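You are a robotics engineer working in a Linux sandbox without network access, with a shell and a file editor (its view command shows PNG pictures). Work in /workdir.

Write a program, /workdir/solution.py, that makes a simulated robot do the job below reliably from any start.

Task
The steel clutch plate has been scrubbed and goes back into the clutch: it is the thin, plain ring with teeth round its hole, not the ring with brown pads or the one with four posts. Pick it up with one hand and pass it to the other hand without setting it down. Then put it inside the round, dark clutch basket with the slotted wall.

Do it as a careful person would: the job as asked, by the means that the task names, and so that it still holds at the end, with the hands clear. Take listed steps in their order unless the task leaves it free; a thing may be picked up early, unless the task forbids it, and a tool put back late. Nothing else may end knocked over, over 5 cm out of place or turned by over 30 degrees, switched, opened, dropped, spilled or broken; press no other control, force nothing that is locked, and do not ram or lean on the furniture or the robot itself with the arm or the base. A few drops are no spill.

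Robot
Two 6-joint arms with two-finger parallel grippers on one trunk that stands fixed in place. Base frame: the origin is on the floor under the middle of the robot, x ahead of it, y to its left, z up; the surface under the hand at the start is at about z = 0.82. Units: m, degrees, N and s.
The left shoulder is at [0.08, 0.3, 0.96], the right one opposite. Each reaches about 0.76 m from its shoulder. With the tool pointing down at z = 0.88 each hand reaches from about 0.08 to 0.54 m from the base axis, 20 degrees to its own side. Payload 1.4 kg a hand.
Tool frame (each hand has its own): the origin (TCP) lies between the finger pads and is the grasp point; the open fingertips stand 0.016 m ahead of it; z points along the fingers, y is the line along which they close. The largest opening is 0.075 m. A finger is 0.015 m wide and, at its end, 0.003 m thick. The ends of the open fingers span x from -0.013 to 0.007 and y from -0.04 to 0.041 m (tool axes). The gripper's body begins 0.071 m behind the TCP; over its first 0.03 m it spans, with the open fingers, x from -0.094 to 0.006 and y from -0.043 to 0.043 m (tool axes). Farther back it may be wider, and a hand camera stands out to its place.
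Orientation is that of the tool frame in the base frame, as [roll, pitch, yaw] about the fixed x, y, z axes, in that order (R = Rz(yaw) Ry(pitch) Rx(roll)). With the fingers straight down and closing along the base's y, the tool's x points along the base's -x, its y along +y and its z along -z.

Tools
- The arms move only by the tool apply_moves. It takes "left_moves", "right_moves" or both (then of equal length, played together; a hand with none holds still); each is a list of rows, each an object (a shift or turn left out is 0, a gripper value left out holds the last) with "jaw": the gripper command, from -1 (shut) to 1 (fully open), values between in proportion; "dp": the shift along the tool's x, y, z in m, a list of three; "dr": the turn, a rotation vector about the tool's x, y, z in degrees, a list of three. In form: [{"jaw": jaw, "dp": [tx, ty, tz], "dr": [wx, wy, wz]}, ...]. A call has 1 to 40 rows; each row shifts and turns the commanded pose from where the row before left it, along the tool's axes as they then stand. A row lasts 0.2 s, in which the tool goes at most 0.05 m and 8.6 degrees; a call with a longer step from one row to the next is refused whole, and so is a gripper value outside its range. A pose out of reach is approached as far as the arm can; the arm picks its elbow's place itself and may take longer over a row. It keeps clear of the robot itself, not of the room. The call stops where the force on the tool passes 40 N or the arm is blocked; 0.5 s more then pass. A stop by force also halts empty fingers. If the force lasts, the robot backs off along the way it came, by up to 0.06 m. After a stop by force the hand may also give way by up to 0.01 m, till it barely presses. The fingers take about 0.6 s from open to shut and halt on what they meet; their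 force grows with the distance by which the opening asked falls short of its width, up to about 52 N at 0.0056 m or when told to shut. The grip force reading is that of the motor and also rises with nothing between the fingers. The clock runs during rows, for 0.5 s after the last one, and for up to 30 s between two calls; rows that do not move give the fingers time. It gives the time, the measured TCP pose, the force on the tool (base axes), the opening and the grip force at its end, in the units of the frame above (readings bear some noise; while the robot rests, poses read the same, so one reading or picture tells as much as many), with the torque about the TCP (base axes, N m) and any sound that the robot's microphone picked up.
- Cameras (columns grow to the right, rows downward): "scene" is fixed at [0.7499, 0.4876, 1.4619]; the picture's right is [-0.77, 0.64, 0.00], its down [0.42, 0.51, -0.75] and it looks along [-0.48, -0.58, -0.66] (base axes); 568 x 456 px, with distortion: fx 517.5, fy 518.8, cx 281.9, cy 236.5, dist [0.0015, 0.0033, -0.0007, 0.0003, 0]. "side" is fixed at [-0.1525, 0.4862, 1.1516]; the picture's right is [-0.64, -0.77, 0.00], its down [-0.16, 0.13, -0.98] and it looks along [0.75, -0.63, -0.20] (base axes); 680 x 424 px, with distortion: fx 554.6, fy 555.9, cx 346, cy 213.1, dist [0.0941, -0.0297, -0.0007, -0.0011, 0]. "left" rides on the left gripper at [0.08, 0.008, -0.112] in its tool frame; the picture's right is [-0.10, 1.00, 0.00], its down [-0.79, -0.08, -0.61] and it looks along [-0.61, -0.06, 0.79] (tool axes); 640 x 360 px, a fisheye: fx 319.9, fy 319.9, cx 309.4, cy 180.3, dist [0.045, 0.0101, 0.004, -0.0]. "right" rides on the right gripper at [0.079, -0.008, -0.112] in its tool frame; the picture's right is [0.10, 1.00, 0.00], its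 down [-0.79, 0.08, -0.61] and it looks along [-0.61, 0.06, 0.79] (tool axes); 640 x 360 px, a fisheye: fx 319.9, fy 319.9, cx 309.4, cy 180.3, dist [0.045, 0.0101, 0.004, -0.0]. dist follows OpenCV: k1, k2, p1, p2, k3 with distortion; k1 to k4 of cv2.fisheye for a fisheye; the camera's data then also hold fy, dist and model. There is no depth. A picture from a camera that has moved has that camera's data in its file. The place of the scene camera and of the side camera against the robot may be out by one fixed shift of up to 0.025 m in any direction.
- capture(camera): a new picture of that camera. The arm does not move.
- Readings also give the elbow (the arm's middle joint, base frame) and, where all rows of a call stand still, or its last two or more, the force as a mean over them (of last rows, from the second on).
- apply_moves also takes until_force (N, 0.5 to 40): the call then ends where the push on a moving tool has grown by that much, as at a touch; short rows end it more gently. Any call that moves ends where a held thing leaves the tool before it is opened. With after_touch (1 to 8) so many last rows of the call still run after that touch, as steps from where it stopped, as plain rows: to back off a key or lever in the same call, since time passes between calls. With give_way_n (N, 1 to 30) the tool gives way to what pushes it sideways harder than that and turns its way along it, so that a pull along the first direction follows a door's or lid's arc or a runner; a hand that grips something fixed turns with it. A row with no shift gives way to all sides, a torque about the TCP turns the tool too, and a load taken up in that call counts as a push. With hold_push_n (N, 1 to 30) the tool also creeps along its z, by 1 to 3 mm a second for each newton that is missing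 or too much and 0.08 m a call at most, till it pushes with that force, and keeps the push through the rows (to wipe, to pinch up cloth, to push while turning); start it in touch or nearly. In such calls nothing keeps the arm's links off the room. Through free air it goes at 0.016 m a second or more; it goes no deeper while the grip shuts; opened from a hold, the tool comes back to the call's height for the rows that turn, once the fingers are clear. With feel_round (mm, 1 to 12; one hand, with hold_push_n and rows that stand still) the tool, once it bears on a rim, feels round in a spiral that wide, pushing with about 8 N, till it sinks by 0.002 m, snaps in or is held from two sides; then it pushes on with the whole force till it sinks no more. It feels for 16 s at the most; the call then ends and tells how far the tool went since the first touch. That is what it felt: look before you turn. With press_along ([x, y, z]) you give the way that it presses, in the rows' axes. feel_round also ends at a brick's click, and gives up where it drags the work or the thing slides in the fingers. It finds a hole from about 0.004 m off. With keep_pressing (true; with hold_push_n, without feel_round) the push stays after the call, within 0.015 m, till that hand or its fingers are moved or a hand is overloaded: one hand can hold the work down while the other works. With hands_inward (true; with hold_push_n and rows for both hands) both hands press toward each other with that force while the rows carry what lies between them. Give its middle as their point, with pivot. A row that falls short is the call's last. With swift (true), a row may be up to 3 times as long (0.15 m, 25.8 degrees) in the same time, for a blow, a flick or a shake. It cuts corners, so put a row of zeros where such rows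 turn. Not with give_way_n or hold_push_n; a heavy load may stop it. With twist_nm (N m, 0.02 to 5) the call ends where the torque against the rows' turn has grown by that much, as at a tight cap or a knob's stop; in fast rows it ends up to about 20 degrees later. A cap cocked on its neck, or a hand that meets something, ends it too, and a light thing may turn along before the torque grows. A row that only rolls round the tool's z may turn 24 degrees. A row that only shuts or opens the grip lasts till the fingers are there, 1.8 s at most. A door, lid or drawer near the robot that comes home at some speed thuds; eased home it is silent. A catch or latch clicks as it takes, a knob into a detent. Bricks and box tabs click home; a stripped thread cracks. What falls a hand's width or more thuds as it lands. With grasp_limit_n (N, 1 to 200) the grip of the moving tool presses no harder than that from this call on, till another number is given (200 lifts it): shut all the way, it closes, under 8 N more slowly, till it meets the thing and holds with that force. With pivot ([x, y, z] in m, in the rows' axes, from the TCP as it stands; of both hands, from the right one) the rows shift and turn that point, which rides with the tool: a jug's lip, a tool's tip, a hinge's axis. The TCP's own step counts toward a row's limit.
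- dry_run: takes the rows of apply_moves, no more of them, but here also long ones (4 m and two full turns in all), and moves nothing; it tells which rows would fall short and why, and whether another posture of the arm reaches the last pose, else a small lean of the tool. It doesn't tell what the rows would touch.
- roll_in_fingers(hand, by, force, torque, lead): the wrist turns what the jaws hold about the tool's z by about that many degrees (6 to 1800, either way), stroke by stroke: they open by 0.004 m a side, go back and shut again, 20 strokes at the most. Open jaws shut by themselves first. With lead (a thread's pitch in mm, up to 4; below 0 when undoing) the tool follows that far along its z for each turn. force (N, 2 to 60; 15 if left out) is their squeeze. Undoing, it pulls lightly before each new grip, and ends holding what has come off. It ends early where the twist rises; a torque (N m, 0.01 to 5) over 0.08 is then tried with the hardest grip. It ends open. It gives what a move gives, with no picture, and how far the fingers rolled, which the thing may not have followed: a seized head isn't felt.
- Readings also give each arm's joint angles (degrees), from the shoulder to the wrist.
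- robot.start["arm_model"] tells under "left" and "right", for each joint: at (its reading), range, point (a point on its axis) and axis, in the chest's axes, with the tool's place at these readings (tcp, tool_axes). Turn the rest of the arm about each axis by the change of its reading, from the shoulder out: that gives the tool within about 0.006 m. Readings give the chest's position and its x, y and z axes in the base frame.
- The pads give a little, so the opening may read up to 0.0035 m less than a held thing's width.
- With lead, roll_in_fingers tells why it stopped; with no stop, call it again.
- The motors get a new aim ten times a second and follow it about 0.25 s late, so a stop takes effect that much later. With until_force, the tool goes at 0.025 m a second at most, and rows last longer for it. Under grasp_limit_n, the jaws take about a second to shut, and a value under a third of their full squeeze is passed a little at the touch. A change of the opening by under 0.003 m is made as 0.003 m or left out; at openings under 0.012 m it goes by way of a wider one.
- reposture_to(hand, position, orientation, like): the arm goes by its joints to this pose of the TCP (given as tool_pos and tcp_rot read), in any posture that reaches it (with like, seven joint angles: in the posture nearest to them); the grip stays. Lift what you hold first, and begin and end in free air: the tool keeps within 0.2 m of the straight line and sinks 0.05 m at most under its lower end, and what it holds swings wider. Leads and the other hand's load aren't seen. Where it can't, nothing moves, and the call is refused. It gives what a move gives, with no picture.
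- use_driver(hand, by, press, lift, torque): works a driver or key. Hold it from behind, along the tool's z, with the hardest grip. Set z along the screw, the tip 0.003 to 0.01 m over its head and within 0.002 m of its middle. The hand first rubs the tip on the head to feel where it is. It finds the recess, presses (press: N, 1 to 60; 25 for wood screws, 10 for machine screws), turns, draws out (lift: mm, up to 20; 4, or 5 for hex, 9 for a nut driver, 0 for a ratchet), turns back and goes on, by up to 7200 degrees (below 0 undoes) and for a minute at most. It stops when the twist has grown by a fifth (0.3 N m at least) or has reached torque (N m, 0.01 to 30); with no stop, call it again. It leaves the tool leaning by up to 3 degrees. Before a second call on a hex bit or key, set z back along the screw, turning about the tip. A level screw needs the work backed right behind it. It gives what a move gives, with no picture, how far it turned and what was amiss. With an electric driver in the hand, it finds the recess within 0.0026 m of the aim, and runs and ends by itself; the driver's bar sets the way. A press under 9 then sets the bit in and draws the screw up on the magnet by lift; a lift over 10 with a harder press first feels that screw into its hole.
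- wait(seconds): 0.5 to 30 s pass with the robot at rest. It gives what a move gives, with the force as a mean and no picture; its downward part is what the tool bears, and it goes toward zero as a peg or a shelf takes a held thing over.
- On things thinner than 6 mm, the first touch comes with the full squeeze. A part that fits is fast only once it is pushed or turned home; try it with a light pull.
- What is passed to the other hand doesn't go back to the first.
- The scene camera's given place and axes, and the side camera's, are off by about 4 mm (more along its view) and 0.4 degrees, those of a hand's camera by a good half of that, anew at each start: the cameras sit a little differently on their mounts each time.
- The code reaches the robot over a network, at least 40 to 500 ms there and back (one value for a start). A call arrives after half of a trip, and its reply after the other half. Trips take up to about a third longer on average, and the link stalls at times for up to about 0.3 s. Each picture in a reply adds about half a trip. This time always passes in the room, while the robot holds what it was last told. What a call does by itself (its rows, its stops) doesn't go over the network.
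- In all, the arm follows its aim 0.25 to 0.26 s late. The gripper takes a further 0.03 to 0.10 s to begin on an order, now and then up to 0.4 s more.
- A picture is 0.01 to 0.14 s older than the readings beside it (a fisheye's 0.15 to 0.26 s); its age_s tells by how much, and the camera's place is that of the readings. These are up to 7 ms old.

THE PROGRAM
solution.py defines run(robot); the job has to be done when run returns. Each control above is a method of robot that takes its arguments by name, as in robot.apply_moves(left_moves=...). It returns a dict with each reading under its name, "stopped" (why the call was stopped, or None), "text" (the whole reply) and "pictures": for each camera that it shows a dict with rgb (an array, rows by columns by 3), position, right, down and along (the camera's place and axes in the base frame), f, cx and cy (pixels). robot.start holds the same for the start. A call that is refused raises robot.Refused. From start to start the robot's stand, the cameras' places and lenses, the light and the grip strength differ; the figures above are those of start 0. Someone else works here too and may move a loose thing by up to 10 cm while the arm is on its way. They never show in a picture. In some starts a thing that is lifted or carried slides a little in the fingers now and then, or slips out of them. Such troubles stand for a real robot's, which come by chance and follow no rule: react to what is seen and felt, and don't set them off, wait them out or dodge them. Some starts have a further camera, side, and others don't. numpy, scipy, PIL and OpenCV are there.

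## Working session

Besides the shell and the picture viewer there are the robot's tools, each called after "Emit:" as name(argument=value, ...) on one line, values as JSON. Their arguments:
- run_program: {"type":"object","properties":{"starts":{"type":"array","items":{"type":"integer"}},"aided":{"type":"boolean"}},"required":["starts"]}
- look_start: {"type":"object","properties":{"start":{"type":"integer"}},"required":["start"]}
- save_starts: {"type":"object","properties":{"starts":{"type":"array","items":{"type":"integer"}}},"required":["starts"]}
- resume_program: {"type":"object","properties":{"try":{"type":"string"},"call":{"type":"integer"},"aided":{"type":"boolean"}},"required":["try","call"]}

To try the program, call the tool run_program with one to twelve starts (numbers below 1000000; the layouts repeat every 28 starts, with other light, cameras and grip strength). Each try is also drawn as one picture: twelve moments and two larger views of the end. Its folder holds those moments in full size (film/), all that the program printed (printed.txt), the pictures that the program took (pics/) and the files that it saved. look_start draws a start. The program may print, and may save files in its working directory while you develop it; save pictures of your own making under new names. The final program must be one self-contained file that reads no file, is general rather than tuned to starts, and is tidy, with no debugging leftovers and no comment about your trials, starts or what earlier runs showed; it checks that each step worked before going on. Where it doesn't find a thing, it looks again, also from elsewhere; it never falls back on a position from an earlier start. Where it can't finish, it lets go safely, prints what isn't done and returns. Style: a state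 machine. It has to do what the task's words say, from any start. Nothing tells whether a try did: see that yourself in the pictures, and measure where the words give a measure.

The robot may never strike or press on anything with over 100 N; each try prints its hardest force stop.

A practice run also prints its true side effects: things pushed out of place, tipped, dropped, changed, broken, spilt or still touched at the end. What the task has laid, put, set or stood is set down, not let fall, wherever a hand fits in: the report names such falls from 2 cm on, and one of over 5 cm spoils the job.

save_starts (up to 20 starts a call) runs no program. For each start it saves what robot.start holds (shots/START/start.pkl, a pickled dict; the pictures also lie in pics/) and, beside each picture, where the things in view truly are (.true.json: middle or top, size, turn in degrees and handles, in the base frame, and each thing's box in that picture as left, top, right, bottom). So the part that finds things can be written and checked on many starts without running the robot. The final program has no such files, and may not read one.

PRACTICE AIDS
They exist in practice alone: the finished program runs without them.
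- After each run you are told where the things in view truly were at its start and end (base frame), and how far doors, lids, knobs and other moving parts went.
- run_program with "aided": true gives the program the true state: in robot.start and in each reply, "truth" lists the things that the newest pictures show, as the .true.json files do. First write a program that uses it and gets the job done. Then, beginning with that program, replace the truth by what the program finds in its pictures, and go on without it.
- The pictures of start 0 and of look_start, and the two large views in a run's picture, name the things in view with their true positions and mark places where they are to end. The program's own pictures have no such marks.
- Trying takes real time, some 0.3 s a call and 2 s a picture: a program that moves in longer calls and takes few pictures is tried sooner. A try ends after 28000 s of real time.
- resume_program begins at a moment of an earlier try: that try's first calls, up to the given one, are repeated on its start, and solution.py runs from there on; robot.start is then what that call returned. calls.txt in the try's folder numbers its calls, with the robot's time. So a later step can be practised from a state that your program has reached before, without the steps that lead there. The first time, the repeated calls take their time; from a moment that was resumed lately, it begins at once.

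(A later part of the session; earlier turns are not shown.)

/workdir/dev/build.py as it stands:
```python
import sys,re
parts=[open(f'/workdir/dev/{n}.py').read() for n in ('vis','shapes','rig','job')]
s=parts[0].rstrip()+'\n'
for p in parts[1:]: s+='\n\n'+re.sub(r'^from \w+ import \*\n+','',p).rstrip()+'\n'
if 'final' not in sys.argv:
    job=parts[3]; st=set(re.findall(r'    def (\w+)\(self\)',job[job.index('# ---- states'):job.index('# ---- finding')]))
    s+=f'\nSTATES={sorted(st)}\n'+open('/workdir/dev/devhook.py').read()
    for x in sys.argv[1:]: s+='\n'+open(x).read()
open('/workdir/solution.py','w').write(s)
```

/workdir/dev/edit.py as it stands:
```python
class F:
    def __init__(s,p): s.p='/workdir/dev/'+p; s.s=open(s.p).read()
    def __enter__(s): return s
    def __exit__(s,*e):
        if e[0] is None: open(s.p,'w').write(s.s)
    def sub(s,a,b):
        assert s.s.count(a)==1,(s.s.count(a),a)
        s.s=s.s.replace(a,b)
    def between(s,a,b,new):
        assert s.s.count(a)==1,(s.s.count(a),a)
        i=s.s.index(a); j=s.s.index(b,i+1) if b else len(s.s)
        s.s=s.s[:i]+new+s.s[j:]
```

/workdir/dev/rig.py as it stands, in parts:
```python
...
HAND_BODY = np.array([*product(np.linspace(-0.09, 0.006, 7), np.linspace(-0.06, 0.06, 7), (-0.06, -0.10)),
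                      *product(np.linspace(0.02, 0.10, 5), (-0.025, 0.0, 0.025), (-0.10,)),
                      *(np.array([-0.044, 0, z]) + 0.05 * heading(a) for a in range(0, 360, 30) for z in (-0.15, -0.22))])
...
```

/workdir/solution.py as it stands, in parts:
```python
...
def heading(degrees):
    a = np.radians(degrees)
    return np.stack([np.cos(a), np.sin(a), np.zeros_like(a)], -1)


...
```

```bash
cd /workdir/dev; python3 build.py final; cd ..; python3 - <<'EOF'
import ast,re
src=open('solution.py').read(); tree=ast.parse(src)
print(len(src.splitlines()),'lines; longest',max(map(len,src.splitlines())))
for i,l in enumerate(src.splitlines(),1):
    if len(l)>120: print('long',i,l)
names=[n.id for n in ast.walk(tree) if isinstance(n,ast.Name) and isinstance(n.ctx,ast.Load)]+[n.attr for n in ast.walk(tree) if isinstance(n,ast.Attribute) and isinstance(n.ctx,ast.Load)]
defs={n.name for n in ast.walk(tree) if isinstance(n,(ast.FunctionDef,ast.ClassDef))}|{n.id for n in ast.walk(tree) if isinstance(n,ast.Name) and isinstance(n.ctx,ast.Store)}|{n.attr for n in ast.walk(tree) if isinstance(n,ast.Attribute) and isinstance(n.ctx,ast.Store)}|{a.arg for n in ast.walk(tree) if isinstance(n,ast.arguments) for a in n.args}
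print('unused:',sorted(d for d in defs if d not in names))
import builtins
imported={a.asname or a.name for n in ast.walk(tree) if isinstance(n,(ast.Import,ast.ImportFrom)) for a in n.names}
print('undefined:',sorted({n.id for n in ast.walk(tree) if isinstance(n,ast.Name) and isinstance(n.ctx,ast.Load)}-defs-imported-set(dir(builtins))))
for f in ast.walk(tree):
    if isinstance(f,ast.FunctionDef):
        used={n.id for n in ast.walk(f) if isinstance(n,ast.Name) and isinstance(n.ctx,ast.Load)}
        st={n.id for n in ast.walk(f) if isinstance(n,ast.Name) and isinstance(n.ctx,ast.Store)}|{a.arg for a in f.args.args}
        if st-used-{'_','self','cls'}: print(f.name,st-used-{'_'})
print(re.findall(r'#.*',src)); print(re.findall(r'open\(|pickle|truth|print\(.*',src))
EOF
head -20 solution.py
```

```text
1267 lines; longest 122
long 506                       *(np.array([-0.044, 0, z]) + 0.05 * heading(a) for a in range(0, 360, 30) for z in (-0.15, -0.22))])
unused: ['_', '__call__', '__init__', '__matmul__']
undefined: ['refusal', 'setback']
['# ---------------------------------------------------------------- geometry', '# ---------------------------------------------------------------- pictures', '# ---------------------------------------------------------------- the things', '# ---------------------------------------------------------------- finding them', '# ---------------------------------------------------------------- the robot', '# ---------------------------------------------------------------- poses of the job', '# ---------------------------------------------------------------- the job', '# ---- states', '# ---- finding things', '# ---- keeping track at close range']
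['print(f"Setback: {setback}.")', 'print("Done: the plate was passed from hand to hand and lies flat in the basket.")', 'print(f"Not done: the plate has not been {left_to_do}.")']
"""Puts the steel clutch plate into the clutch basket by way of both hands.

One hand pinches the plate where it overhangs the carton that it lies on, and holds it out. The other
takes it by its wall and lowers it, tilted, to the basket's floor. Things are found by fitting their
edges in the pictures, and each step is checked before the next one begins.
"""
from contextlib import suppress
from itertools import product

import cv2
import numpy as np
from scipy.ndimage import uniform_filter1d
from scipy.spatial.transform import Rotation

# ---------------------------------------------------------------- geometry

UP = np.array([0.0, 0.0, 1.0])


def unit(v):
```

```bash
cd /workdir/dev; cat > /tmp/e.py <<'EOF'
import sys; sys.path.insert(0,'/workdir/dev')
from edit import F
with F('rig.py') as f:
    f.sub("*(np.array([-0.044, 0, z]) + 0.05 * heading(a) for a in range(0, 360, 30) for z in (-0.15, -0.22))])",
          "*(0.05 * heading(a) + (-0.044, 0, z) for a in range(0, 360, 30) for z in (-0.15, -0.22))])")
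EOF
python3 /tmp/e.py; python3 build.py final; cd ..; python3 -c "
import solution; print(solution.HAND_BODY.shape)"; rm -rf __pycache__; awk 'length>120' solution.py; md5sum solution.py; cp solution.py dev/final_a.py
```

```text
(137, 3)
fe231a4b9d1ef2df0b0f585578ed9aca  solution.py
```

Emit:
run_program(starts=[300,1417,5231,20488,77779,123457,250002,391118,505055,640013,812345,999983])

```text
start 300: the program ran to its end; ended at 108 s after 66 calls; force stops 0; side effects: none; picture: runs/023_start300/film.png
truly, at the start (base frame, m): steel clutch plate middle [0.52, 0.25, 0.931], turned 0.0 degrees; clutch basket top [0.48, -0.1, 0.825], turned 0.0 degrees; brake cable box middle [0.52, 0.25, 0.875], turned 90.0 degrees; clutch basket middle [0.48, -0.1, 0.84], turned 0.0 degrees; wash tray middle [0.618, -0.205, 0.847], turned 90.0 degrees; sprocket cover middle [0.611, -0.493, 0.834], turned 88.0 degrees; friction disc middle [0.578, 0.391, 0.828], turned 26.0 degrees; friction disc middle [0.578, 0.393, 0.825], turned 13.0 degrees; friction disc middle [0.578, 0.395, 0.822], turned 0.0 degrees; green nylon brush middle [0.598, -0.032, 0.83], turned 0.0 degrees; yellow wire brush middle [0.593, 0.011, 0.83], turned -8.0 degrees
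truly, at the end (base frame, m): steel clutch plate middle [0.481, -0.099, 0.826], turned 67.0 degrees; clutch basket top [0.482, -0.099, 0.825], turned 0.0 degrees; clutch basket middle [0.482, -0.099, 0.84], turned 0.0 degrees; wash tray middle [0.618, -0.205, 0.847], turned 90.0 degrees; green nylon brush middle [0.598, -0.032, 0.83], turned 0.0 degrees; brake cable box middle [0.52, 0.25, 0.875], turned 90.0 degrees; yellow wire brush middle [0.593, 0.011, 0.83], turned -8.0 degrees; friction disc middle [0.578, 0.391, 0.828], turned 26.0 degrees; friction disc middle [0.578, 0.393, 0.825], turned 13.0 degrees; friction disc middle [0.578, 0.395, 0.822], turned 0.0 degrees; oil dish middle [0.778, -0.02, 0.838], turned 0.0 degrees; clutch hub middle [0.718, 0.12, 0.837], turned 0.0 degrees; sprocket cover middle [0.611, -0.493, 0.834], turned 88.0 degrees; purple-label oil bottle middle [0.878, -0.14, 0.919], turned -90.0 degrees; red cap middle [0.878, -0.14, 1.01], turned -90.0 degrees
Done: the plate was passed from hand to hand and lies flat in the basket.

start 1417: the program ran to its end; ended at 112 s after 62 calls; force stops 0; side effects: none; picture: runs/023_start1417/film.png
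truly, at the start (base frame, m): steel clutch plate middle [0.52, 0.25, 0.931], turned 0.0 degrees; clutch basket top [0.48, -0.1, 0.825], turned 0.0 degrees; brake cable box middle [0.52, 0.25, 0.875], turned 90.0 degrees; clutch basket middle [0.48, -0.1, 0.84], turned 0.0 degrees; wash tray middle [0.618, -0.205, 0.847], turned 90.0 degrees; sprocket cover middle [0.611, -0.493, 0.834], turned 88.0 degrees; friction disc middle [0.578, 0.391, 0.828], turned 26.0 degrees; friction disc middle [0.578, 0.393, 0.825], turned 13.0 degrees; friction disc middle [0.578, 0.395, 0.822], turned 0.0 degrees; green nylon brush middle [0.598, -0.032, 0.83], turned 0.0 degrees; yellow wire brush middle [0.593, 0.011, 0.83], turned -8.0 degrees
truly, at the end (base frame, m): steel clutch plate middle [0.481, -0.1, 0.826], turned 69.0 degrees; clutch basket top [0.482, -0.1, 0.825], turned 0.0 degrees; clutch basket middle [0.482, -0.1, 0.84], turned 0.0 degrees; brake cable box middle [0.52, 0.25, 0.875], turned 90.0 degrees; green nylon brush middle [0.598, -0.032, 0.83], turned 0.0 degrees; wash tray middle [0.618, -0.205, 0.847], turned 90.0 degrees; yellow wire brush middle [0.593, 0.011, 0.83], turned -8.0 degrees; friction disc middle [0.578, 0.391, 0.828], turned 26.0 degrees; friction disc middle [0.578, 0.393, 0.825], turned 13.0 degrees; friction disc middle [0.578, 0.395, 0.822], turned 0.0 degrees; oil dish middle [0.778, -0.02, 0.838], turned 0.0 degrees; clutch hub middle [0.718, 0.12, 0.837], turned 0.0 degrees; sprocket cover middle [0.611, -0.493, 0.834], turned 88.0 degrees; purple-label oil bottle middle [0.878, -0.14, 0.919], turned -90.0 degrees; red cap middle [0.878, -0.14, 1.01], turned -90.0 degrees
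Done: the plate was passed from hand to hand and lies flat in the basket.

start 5231: the program ran to its end; ended at 104 s after 61 calls; force stops 0; side effects: none; picture: runs/023_start5231/film.png
truly, at the start (base frame, m): steel clutch plate middle [0.52, 0.25, 0.931], turned 0.0 degrees; clutch basket top [0.48, -0.1, 0.825], turned 0.0 degrees; brake cable box middle [0.52, 0.25, 0.875], turned 90.0 degrees; clutch basket middle [0.48, -0.1, 0.84], turned 0.0 degrees; wash tray middle [0.618, -0.205, 0.847], turned 90.0 degrees; sprocket cover middle [0.611, -0.493, 0.834], turned 88.0 degrees; friction disc middle [0.578, 0.391, 0.828], turned 26.0 degrees; friction disc middle [0.578, 0.393, 0.825], turned 13.0 degrees; friction disc middle [0.578, 0.395, 0.822], turned 0.0 degrees; green nylon brush middle [0.598, -0.032, 0.83], turned 0.0 degrees; yellow wire brush middle [0.593, 0.011, 0.83], turned -8.0 degrees
truly, at the end (base frame, m): steel clutch plate middle [0.481, -0.1, 0.826], turned 64.0 degrees; clutch basket top [0.481, -0.1, 0.825], turned 0.0 degrees; clutch basket middle [0.481, -0.1, 0.84], turned 0.0 degrees; wash tray middle [0.618, -0.205, 0.847], turned 90.0 degrees; brake cable box middle [0.52, 0.25, 0.875], turned 90.0 degrees; green nylon brush middle [0.598, -0.032, 0.83], turned 0.0 degrees; yellow wire brush middle [0.593, 0.011, 0.83], turned -8.0 degrees; friction disc middle [0.578, 0.391, 0.828], turned 26.0 degrees; friction disc middle [0.578, 0.393, 0.825], turned 13.0 degrees; friction disc middle [0.578, 0.395, 0.822], turned 0.0 degrees; oil dish middle [0.778, -0.02, 0.838], turned 0.0 degrees; clutch hub middle [0.718, 0.12, 0.837], turned 0.0 degrees; sprocket cover middle [0.611, -0.493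, 0.834], turned 88.0 degrees; red cap middle [0.878, -0.14, 1.01], turned -90.0 degrees; purple-label oil bottle middle [0.878, -0.14, 0.919], turned -90.0 degrees
Done: the plate was passed from hand to hand and lies flat in the basket.

start 20488: the program ran to its end; ended at 112 s after 64 calls; force stops 0; side effects: none; picture: runs/023_start20488/film.png
truly, at the start (base frame, m): steel clutch plate middle [0.52, 0.25, 0.931], turned 0.0 degrees; clutch basket top [0.48, -0.1, 0.825], turned 0.0 degrees; brake cable box middle [0.52, 0.25, 0.875], turned 90.0 degrees; clutch basket middle [0.48, -0.1, 0.84], turned 0.0 degrees; wash tray middle [0.618, -0.205, 0.847], turned 90.0 degrees; right workbench drawer middle [0.521, -0.227, 0.678], slid to 0.0 (shut 0.0, open 0.545); sprocket cover middle [0.611, -0.493, 0.834], turned 88.0 degrees; friction disc middle [0.578, 0.391, 0.828], turned 26.0 degrees; friction disc middle [0.578, 0.393, 0.825], turned 13.0 degrees; friction disc middle [0.578, 0.395, 0.822], turned 0.0 degrees; left workbench drawer middle [0.521, 0.468, 0.678], slid to 0.0 (shut 0.0, open 0.545); green nylon brush middle [0.598, -0.032, 0.83], turned 0.0 degrees; yellow wire brush middle [0.593, 0.011, 0.83], turned -8.0 degrees
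truly, at the end (base frame, m): steel clutch plate middle [0.479, -0.1, 0.826], turned 75.0 degrees; clutch basket top [0.481, -0.1, 0.825], turned 0.0 degrees; clutch basket middle [0.481, -0.1, 0.84], turned 0.0 degrees; brake cable box middle [0.52, 0.25, 0.875], turned 90.0 degrees; wash tray middle [0.618, -0.205, 0.847], turned 90.0 degrees; green nylon brush middle [0.598, -0.032, 0.83], turned 0.0 degrees; yellow wire brush middle [0.593, 0.011, 0.83], turned -8.0 degrees; friction disc middle [0.578, 0.391, 0.828], turned 26.0 degrees; right workbench drawer middle [0.521, -0.227, 0.678], slid to 0.0 (shut 0.0, open 0.545); friction disc middle [0.578, 0.393, 0.825], turned 13.0 degrees; friction disc middle [0.578, 0.395, 0.822], turned 0.0 degrees; oil dish middle [0.778, -0.02, 0.838], turned 0.0 degrees; clutch hub middle [0.718, 0.12, 0.837], turned 0.0 degrees; left workbench drawer middle [0.521, 0.468, 0.678], slid to 0.0 (shut 0.0, open 0.545); sprocket cover middle [0.611, -0.493, 0.834], turned 88.0 degrees; red cap middle [0.878, -0.14, 1.01], turned -90.0 degrees
truly, parts that move: right workbench drawer slides from 0 (shut) to 545 (open) mm: 0 at the start, 0 to 0 on the way, 0 at the end; left workbench drawer slides from 0 (shut) to 545 (open) mm: 0 at the start, 0 to 0 on the way, 0 at the end
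Done: the plate was passed from hand to hand and lies flat in the basket.

start 77779: the program ran to its end; ended at 117 s after 64 calls; force stops 0; side effects: none; picture: runs/023_start77779/film.png
truly, at the start (base frame, m): steel clutch plate middle [0.52, 0.25, 0.931], turned 0.0 degrees; clutch basket top [0.48, -0.1, 0.825], turned 0.0 degrees; brake cable box middle [0.52, 0.25, 0.875], turned 90.0 degrees; clutch basket middle [0.48, -0.1, 0.84], turned 0.0 degrees; wash tray middle [0.618, -0.205, 0.847], turned 90.0 degrees; sprocket cover middle [0.611, -0.493, 0.834], turned 88.0 degrees; friction disc middle [0.578, 0.391, 0.828], turned 26.0 degrees; friction disc middle [0.578, 0.393, 0.825], turned 13.0 degrees; friction disc middle [0.578, 0.395, 0.822], turned 0.0 degrees; green nylon brush middle [0.598, -0.032, 0.83], turned 0.0 degrees; yellow wire brush middle [0.593, 0.011, 0.83], turned -8.0 degrees
truly, at the end (base frame, m): steel clutch plate middle [0.48, -0.1, 0.826], turned 77.0 degrees; clutch basket top [0.481, -0.1, 0.825], turned 0.0 degrees; clutch basket middle [0.481, -0.1, 0.84], turned 0.0 degrees; wash tray middle [0.618, -0.205, 0.847], turned 90.0 degrees; brake cable box middle [0.52, 0.25, 0.875], turned 90.0 degrees; green nylon brush middle [0.598, -0.032, 0.83], turned 0.0 degrees; yellow wire brush middle [0.593, 0.011, 0.83], turned -8.0 degrees; friction disc middle [0.578, 0.391, 0.828], turned 26.0 degrees; friction disc middle [0.578, 0.393, 0.825], turned 13.0 degrees; friction disc middle [0.578, 0.395, 0.822], turned 0.0 degrees; oil dish middle [0.778, -0.02, 0.838], turned 0.0 degrees; clutch hub middle [0.718, 0.12, 0.837], turned 0.0 degrees; sprocket cover middle [0.611, -0.493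, 0.834], turned 88.0 degrees; red cap middle [0.878, -0.14, 1.01], turned -90.0 degrees; purple-label oil bottle middle [0.878, -0.14, 0.919], turned -90.0 degrees
Done: the plate was passed from hand to hand and lies flat in the basket.

start 123457: the program ran to its end; ended at 110 s after 71 calls; force stops 0; side effects: none; picture: runs/023_start123457/film.png
truly, at the start (base frame, m): steel clutch plate middle [0.52, 0.25, 0.931], turned 0.0 degrees; clutch basket top [0.48, -0.1, 0.825], turned 0.0 degrees; brake cable box middle [0.52, 0.25, 0.875], turned 90.0 degrees; clutch basket middle [0.48, -0.1, 0.84], turned 0.0 degrees; wash tray middle [0.618, -0.205, 0.847], turned 90.0 degrees; sprocket cover middle [0.611, -0.493, 0.834], turned 88.0 degrees; friction disc middle [0.578, 0.391, 0.828], turned 26.0 degrees; friction disc middle [0.578, 0.393, 0.825], turned 13.0 degrees; friction disc middle [0.578, 0.395, 0.822], turned 0.0 degrees; green nylon brush middle [0.598, -0.032, 0.83], turned 0.0 degrees; yellow wire brush middle [0.593, 0.011, 0.83], turned -8.0 degrees
truly, at the end (base frame, m): steel clutch plate middle [0.48, -0.101, 0.826], turned 56.0 degrees; clutch basket top [0.481, -0.1, 0.825], turned 0.0 degrees; clutch basket middle [0.481, -0.1, 0.84], turned 0.0 degrees; wash tray middle [0.618, -0.205, 0.847], turned 90.0 degrees; brake cable box middle [0.52, 0.249, 0.875], turned 90.0 degrees; green nylon brush middle [0.598, -0.032, 0.83], turned 0.0 degrees; yellow wire brush middle [0.593, 0.011, 0.83], turned -8.0 degrees; friction disc middle [0.578, 0.391, 0.828], turned 26.0 degrees; friction disc middle [0.578, 0.393, 0.825], turned 13.0 degrees; friction disc middle [0.578, 0.395, 0.822], turned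 0.0 degrees; oil dish middle [0.778, -0.02, 0.838], turned 0.0 degrees; clutch hub middle [0.718, 0.12, 0.837], turned 0.0 degrees; sprocket cover middle [0.611, -0.493, 0.834], turned 88.0 degrees; red cap middle [0.878, -0.14, 1.01], turned -90.0 degrees; purple-label oil bottle middle [0.878, -0.14, 0.919], turned -90.0 degrees
Done: the plate was passed from hand to hand and lies flat in the basket.

start 250002: the program ran to its end; ended at 119 s after 66 calls; force stops 0; side effects: none; picture: runs/023_start250002/film.png
truly, at the start (base frame, m): steel clutch plate middle [0.52, 0.2, 0.931], turned 0.0 degrees; clutch basket top [0.48, -0.15, 0.825], turned 0.0 degrees; brake cable box middle [0.52, 0.2, 0.875], turned 90.0 degrees; clutch basket middle [0.48, -0.15, 0.84], turned 0.0 degrees; friction disc middle [0.578, 0.341, 0.828], turned 26.0 degrees; friction disc middle [0.578, 0.343, 0.825], turned 13.0 degrees; friction disc middle [0.578, 0.345, 0.822], turned 0.0 degrees; wash tray middle [0.618, -0.255, 0.847], turned 90.0 degrees; green nylon brush middle [0.598, -0.082, 0.83], turned 0.0 degrees; sprocket cover middle [0.611, -0.543, 0.834], turned 88.0 degrees; yellow wire brush middle [0.593, -0.039, 0.83], turned -8.0 degrees; red rag middle [0.628, 0.57, 0.823], its own corners [[0.532, 0.436, 0.821], [0.75, 0.47, 0.821], [0.721, 0.704, 0.821], [0.498, 0.673, 0.821]], 99% lying open; clutch hub middle [0.718, 0.07, 0.837], turned 0.0 degrees; clutch bolt middle [0.839, 0.225, 0.828], turned -12.0 degrees
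truly, at the end (base frame, m): steel clutch plate middle [0.479, -0.15, 0.826], turned -4.0 degrees; clutch basket top [0.48, -0.15, 0.825], turned 0.0 degrees; clutch basket middle [0.48, -0.15, 0.84], turned 0.0 degrees; wash tray middle [0.618, -0.255, 0.847], turned 90.0 degrees; green nylon brush middle [0.598, -0.082, 0.83], turned 0.0 degrees; brake cable box middle [0.52, 0.2, 0.875], turned 90.0 degrees; yellow wire brush middle [0.593, -0.039, 0.83], turned -8.0 degrees; friction disc middle [0.578, 0.341, 0.828], turned 26.0 degrees; friction disc middle [0.578, 0.343, 0.825], turned 13.0 degrees; friction disc middle [0.578, 0.345, 0.822], turned 0.0 degrees; oil dish middle [0.778, -0.07, 0.838], turned 0.0 degrees; clutch hub middle [0.718, 0.07, 0.837], turned 0.0 degrees; sprocket cover middle [0.611, -0.543, 0.834], turned 88.0 degrees; red rag middle [0.628, 0.57, 0.823], its own corners [[0.532, 0.436, 0.821], [0.75, 0.47, 0.821], [0.721, 0.704, 0.821], [0.498, 0.673, 0.821]], 99% lying open; purple-label oil bottle middle [0.878, -0.19, 0.919], turned -90.0 degrees
Done: the plate was passed from hand to hand and lies flat in the basket.

start 391118: the program ran to its end; ended at 115 s after 71 calls; force stops 0; side effects: none; picture: runs/023_start391118/film.png
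truly, at the start (base frame, m): steel clutch plate middle [0.52, 0.25, 0.931], turned 0.0 degrees; clutch basket top [0.48, -0.1, 0.825], turned 0.0 degrees; brake cable box middle [0.52, 0.25, 0.875], turned 90.0 degrees; clutch basket middle [0.48, -0.1, 0.84], turned 0.0 degrees; wash tray middle [0.618, -0.205, 0.847], turned 90.0 degrees; sprocket cover middle [0.611, -0.493, 0.834], turned 88.0 degrees; friction disc middle [0.578, 0.391, 0.828], turned 26.0 degrees; friction disc middle [0.578, 0.393, 0.825], turned 13.0 degrees; friction disc middle [0.578, 0.395, 0.822], turned 0.0 degrees; green nylon brush middle [0.598, -0.032, 0.83], turned 0.0 degrees; yellow wire brush middle [0.593, 0.011, 0.83], turned -8.0 degrees
truly, at the end (base frame, m): steel clutch plate middle [0.479, -0.101, 0.826], turned 56.0 degrees; clutch basket top [0.481, -0.1, 0.825], turned 0.0 degrees; clutch basket middle [0.481, -0.1, 0.84], turned 0.0 degrees; wash tray middle [0.618, -0.205, 0.847], turned 90.0 degrees; brake cable box middle [0.52, 0.25, 0.875], turned 90.0 degrees; green nylon brush middle [0.598, -0.032, 0.83], turned 0.0 degrees; yellow wire brush middle [0.593, 0.011, 0.83], turned -8.0 degrees; friction disc middle [0.578, 0.391, 0.828], turned 26.0 degrees; friction disc middle [0.578, 0.393, 0.825], turned 13.0 degrees; friction disc middle [0.578, 0.395, 0.822], turned 0.0 degrees; oil dish middle [0.778, -0.02, 0.838], turned 0.0 degrees; clutch hub middle [0.718, 0.12, 0.837], turned 0.0 degrees; sprocket cover middle [0.611, -0.493, 0.834], turned 88.0 degrees; purple-label oil bottle middle [0.878, -0.14, 0.919], turned -90.0 degrees; red cap middle [0.878, -0.14, 1.01], turned -90.0 degrees
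Done: the plate was passed from hand to hand and lies flat in the basket.

start 505055: the program ran to its end; ended at 114 s after 65 calls; force stops 0; side effects: none; picture: runs/023_start505055/film.png
truly, at the start (base frame, m): steel clutch plate middle [0.57, 0.2, 0.931], turned 0.0 degrees; clutch basket top [0.53, -0.15, 0.825], turned 0.0 degrees; brake cable box middle [0.57, 0.2, 0.875], turned 90.0 degrees; clutch basket middle [0.53, -0.15, 0.84], turned 0.0 degrees; friction disc middle [0.628, 0.341, 0.828], turned 26.0 degrees; friction disc middle [0.628, 0.343, 0.825], turned 13.0 degrees; friction disc middle [0.628, 0.345, 0.822], turned 0.0 degrees; wash tray middle [0.668, -0.255, 0.847], turned 90.0 degrees; green nylon brush middle [0.648, -0.082, 0.83], turned 0.0 degrees; sprocket cover middle [0.661, -0.543, 0.834], turned 88.0 degrees; yellow wire brush middle [0.643, -0.039, 0.83], turned -8.0 degrees; red rag middle [0.678, 0.57, 0.823], its own corners [[0.582, 0.436, 0.821], [0.8, 0.47, 0.821], [0.771, 0.704, 0.821], [0.548, 0.673, 0.821]], 99% lying open; clutch hub middle [0.768, 0.07, 0.837], turned 0.0 degrees
truly, at the end (base frame, m): steel clutch plate middle [0.53, -0.149, 0.826], turned 53.0 degrees; clutch basket top [0.532, -0.149, 0.825], turned -2.0 degrees; clutch basket middle [0.532, -0.149, 0.84], turned -2.0 degrees; green nylon brush middle [0.648, -0.082, 0.83], turned 0.0 degrees; wash tray middle [0.668, -0.255, 0.847], turned 90.0 degrees; yellow wire brush middle [0.643, -0.039, 0.83], turned -8.0 degrees; brake cable box middle [0.57, 0.2, 0.875], turned 90.0 degrees; friction disc middle [0.628, 0.341, 0.828], turned 26.0 degrees; friction disc middle [0.628, 0.343, 0.825], turned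 13.0 degrees; friction disc middle [0.628, 0.345, 0.822], turned 0.0 degrees; oil dish middle [0.828, -0.07, 0.838], turned 0.0 degrees; clutch hub middle [0.768, 0.07, 0.837], turned 0.0 degrees; sprocket cover middle [0.661, -0.543, 0.834], turned 88.0 degrees; red cap middle [0.928, -0.19, 1.01], turned -90.0 degrees; purple-label oil bottle middle [0.928, -0.19, 0.919], turned -90.0 degrees
Done: the plate was passed from hand to hand and lies flat in the basket.

start 640013: the program ran to its end; ended at 120 s after 64 calls; force stops 0; side effects: none; picture: runs/023_start640013/film.png
truly, at the start (base frame, m): steel clutch plate middle [0.52, 0.25, 0.931], turned 0.0 degrees; clutch basket top [0.48, -0.1, 0.825], turned 0.0 degrees; brake cable box middle [0.52, 0.25, 0.875], turned 90.0 degrees; clutch basket middle [0.48, -0.1, 0.84], turned 0.0 degrees; wash tray middle [0.618, -0.205, 0.847], turned 90.0 degrees; sprocket cover middle [0.611, -0.493, 0.834], turned 88.0 degrees; friction disc middle [0.578, 0.391, 0.828], turned 26.0 degrees; friction disc middle [0.578, 0.393, 0.825], turned 13.0 degrees; friction disc middle [0.578, 0.395, 0.822], turned 0.0 degrees; green nylon brush middle [0.598, -0.032, 0.83], turned 0.0 degrees; yellow wire brush middle [0.593, 0.011, 0.83], turned -8.0 degrees
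truly, at the end (base frame, m): steel clutch plate middle [0.481, -0.099, 0.826], turned 65.0 degrees; clutch basket top [0.482, -0.099, 0.825], turned 0.0 degrees; clutch basket middle [0.482, -0.099, 0.84], turned 0.0 degrees; wash tray middle [0.618, -0.205, 0.847], turned 90.0 degrees; green nylon brush middle [0.598, -0.032, 0.83], turned 0.0 degrees; brake cable box middle [0.52, 0.25, 0.875], turned 90.0 degrees; yellow wire brush middle [0.593, 0.011, 0.83], turned -8.0 degrees; friction disc middle [0.578, 0.391, 0.828], turned 26.0 degrees; friction disc middle [0.578, 0.393, 0.825], turned 13.0 degrees; friction disc middle [0.578, 0.395, 0.822], turned 0.0 degrees; oil dish middle [0.778, -0.02, 0.838], turned 0.0 degrees; clutch hub middle [0.718, 0.12, 0.837], turned 0.0 degrees; sprocket cover middle [0.611, -0.493, 0.834], turned 88.0 degrees; red cap middle [0.878, -0.14, 1.01], turned -90.0 degrees; purple-label oil bottle middle [0.878, -0.14, 0.919], turned -90.0 degrees
Done: the plate was passed from hand to hand and lies flat in the basket.

start 812345: the program ran to its end; ended at 123 s after 66 calls; force stops 0; side effects: none; picture: runs/023_start812345/film.png
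truly, at the start (base frame, m): steel clutch plate middle [0.52, 0.2, 0.931], turned 0.0 degrees; clutch basket top [0.48, -0.15, 0.825], turned 0.0 degrees; brake cable box middle [0.52, 0.2, 0.875], turned 90.0 degrees; clutch basket middle [0.48, -0.15, 0.84], turned 0.0 degrees; friction disc middle [0.578, 0.341, 0.828], turned 26.0 degrees; friction disc middle [0.578, 0.343, 0.825], turned 13.0 degrees; friction disc middle [0.578, 0.345, 0.822], turned 0.0 degrees; wash tray middle [0.618, -0.255, 0.847], turned 90.0 degrees; right workbench drawer middle [0.521, -0.277, 0.678], slid to 0.0 (shut 0.0, open 0.545); left workbench drawer middle [0.521, 0.418, 0.678], slid to 0.0 (shut 0.0, open 0.545); green nylon brush middle [0.598, -0.082, 0.83], turned 0.0 degrees; sprocket cover middle [0.611, -0.543, 0.834], turned 88.0 degrees; yellow wire brush middle [0.593, -0.039, 0.83], turned -8.0 degrees; red rag middle [0.628, 0.57, 0.823], its own corners [[0.532, 0.436, 0.821], [0.75, 0.47, 0.821], [0.721, 0.704, 0.821], [0.498, 0.673, 0.821]], 99% lying open; clutch hub middle [0.718, 0.07, 0.837], turned 0.0 degrees; clutch bolt middle [0.839, 0.225, 0.828], turned -12.0 degrees
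truly, at the end (base frame, m): steel clutch plate middle [0.479, -0.15, 0.826], turned 54.0 degrees; clutch basket top [0.48, -0.15, 0.825], turned 0.0 degrees; clutch basket middle [0.48, -0.15, 0.84], turned 0.0 degrees; wash tray middle [0.618, -0.255, 0.847], turned 90.0 degrees; green nylon brush middle [0.598, -0.082, 0.83], turned 0.0 degrees; brake cable box middle [0.52, 0.2, 0.875], turned 90.0 degrees; yellow wire brush middle [0.593, -0.039, 0.83], turned -8.0 degrees; friction disc middle [0.578, 0.341, 0.828], turned 26.0 degrees; friction disc middle [0.578, 0.343, 0.825], turned 13.0 degrees; friction disc middle [0.578, 0.345, 0.822], turned 0.0 degrees; right workbench drawer middle [0.521, -0.277, 0.678], slid to 0.0 (shut 0.0, open 0.545); oil dish middle [0.778, -0.07, 0.838], turned 0.0 degrees; clutch hub middle [0.718, 0.07, 0.837], turned 0.0 degrees; left workbench drawer middle [0.521, 0.418, 0.678], slid to 0.0 (shut 0.0, open 0.545); sprocket cover middle [0.611, -0.543, 0.834], turned 88.0 degrees; red rag middle [0.628, 0.57, 0.823], its own corners [[0.532, 0.436, 0.821], [0.75, 0.47, 0.821], [0.721, 0.704, 0.821], [0.498, 0.673, 0.821]], 99% lying open
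truly, parts that move: right workbench drawer slides from 0 (shut) to 545 (open) mm: 0 at the start, 0 to 0 on the way, 0 at the end; left workbench drawer slides from 0 (shut) to 545 (open) mm: 0 at the start, 0 to 0 on the way, 0 at the end
Done: the plate was passed from hand to hand and lies flat in the basket.

start 999983: the program ran to its end; ended at 100 s after 60 calls; force stops 0; side effects: none; picture: runs/023_start999983/film.png
truly, at the start (base frame, m): steel clutch plate middle [0.57, 0.2, 0.931], turned 0.0 degrees; clutch basket top [0.53, -0.15, 0.825], turned 0.0 degrees; brake cable box middle [0.57, 0.2, 0.875], turned 90.0 degrees; clutch basket middle [0.53, -0.15, 0.84], turned 0.0 degrees; friction disc middle [0.628, 0.341, 0.828], turned 26.0 degrees; friction disc middle [0.628, 0.343, 0.825], turned 13.0 degrees; friction disc middle [0.628, 0.345, 0.822], turned 0.0 degrees; wash tray middle [0.668, -0.255, 0.847], turned 90.0 degrees; green nylon brush middle [0.648, -0.082, 0.83], turned 0.0 degrees; sprocket cover middle [0.661, -0.543, 0.834], turned 88.0 degrees; yellow wire brush middle [0.643, -0.039, 0.83], turned -8.0 degrees; red rag middle [0.678, 0.57, 0.823], its own corners [[0.582, 0.436, 0.821], [0.8, 0.47, 0.821], [0.771, 0.704, 0.821], [0.548, 0.673, 0.821]], 99% lying open; clutch hub middle [0.768, 0.07, 0.837], turned 0.0 degrees
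truly, at the end (base frame, m): steel clutch plate middle [0.53, -0.149, 0.826], turned 61.0 degrees; clutch basket top [0.531, -0.15, 0.825], turned 0.0 degrees; clutch basket middle [0.531, -0.15, 0.84], turned 0.0 degrees; green nylon brush middle [0.648, -0.082, 0.83], turned 0.0 degrees; wash tray middle [0.668, -0.255, 0.847], turned 90.0 degrees; yellow wire brush middle [0.643, -0.039, 0.83], turned -8.0 degrees; brake cable box middle [0.57, 0.2, 0.875], turned 90.0 degrees; friction disc middle [0.628, 0.341, 0.828], turned 26.0 degrees; friction disc middle [0.628, 0.343, 0.825], turned 13.0 degrees; friction disc middle [0.628, 0.345, 0.822], turned 0.0 degrees; oil dish middle [0.828, -0.07, 0.838], turned 0.0 degrees; clutch hub middle [0.768, 0.07, 0.837], turned 0.0 degrees; sprocket cover middle [0.661, -0.543, 0.834], turned 88.0 degrees; red cap middle [0.928, -0.19, 1.01], turned -90.0 degrees; purple-label oil bottle middle [0.928, -0.19, 0.919], turned -90.0 degrees
Done: the plate was passed from hand to hand and lies flat in the basket.
```

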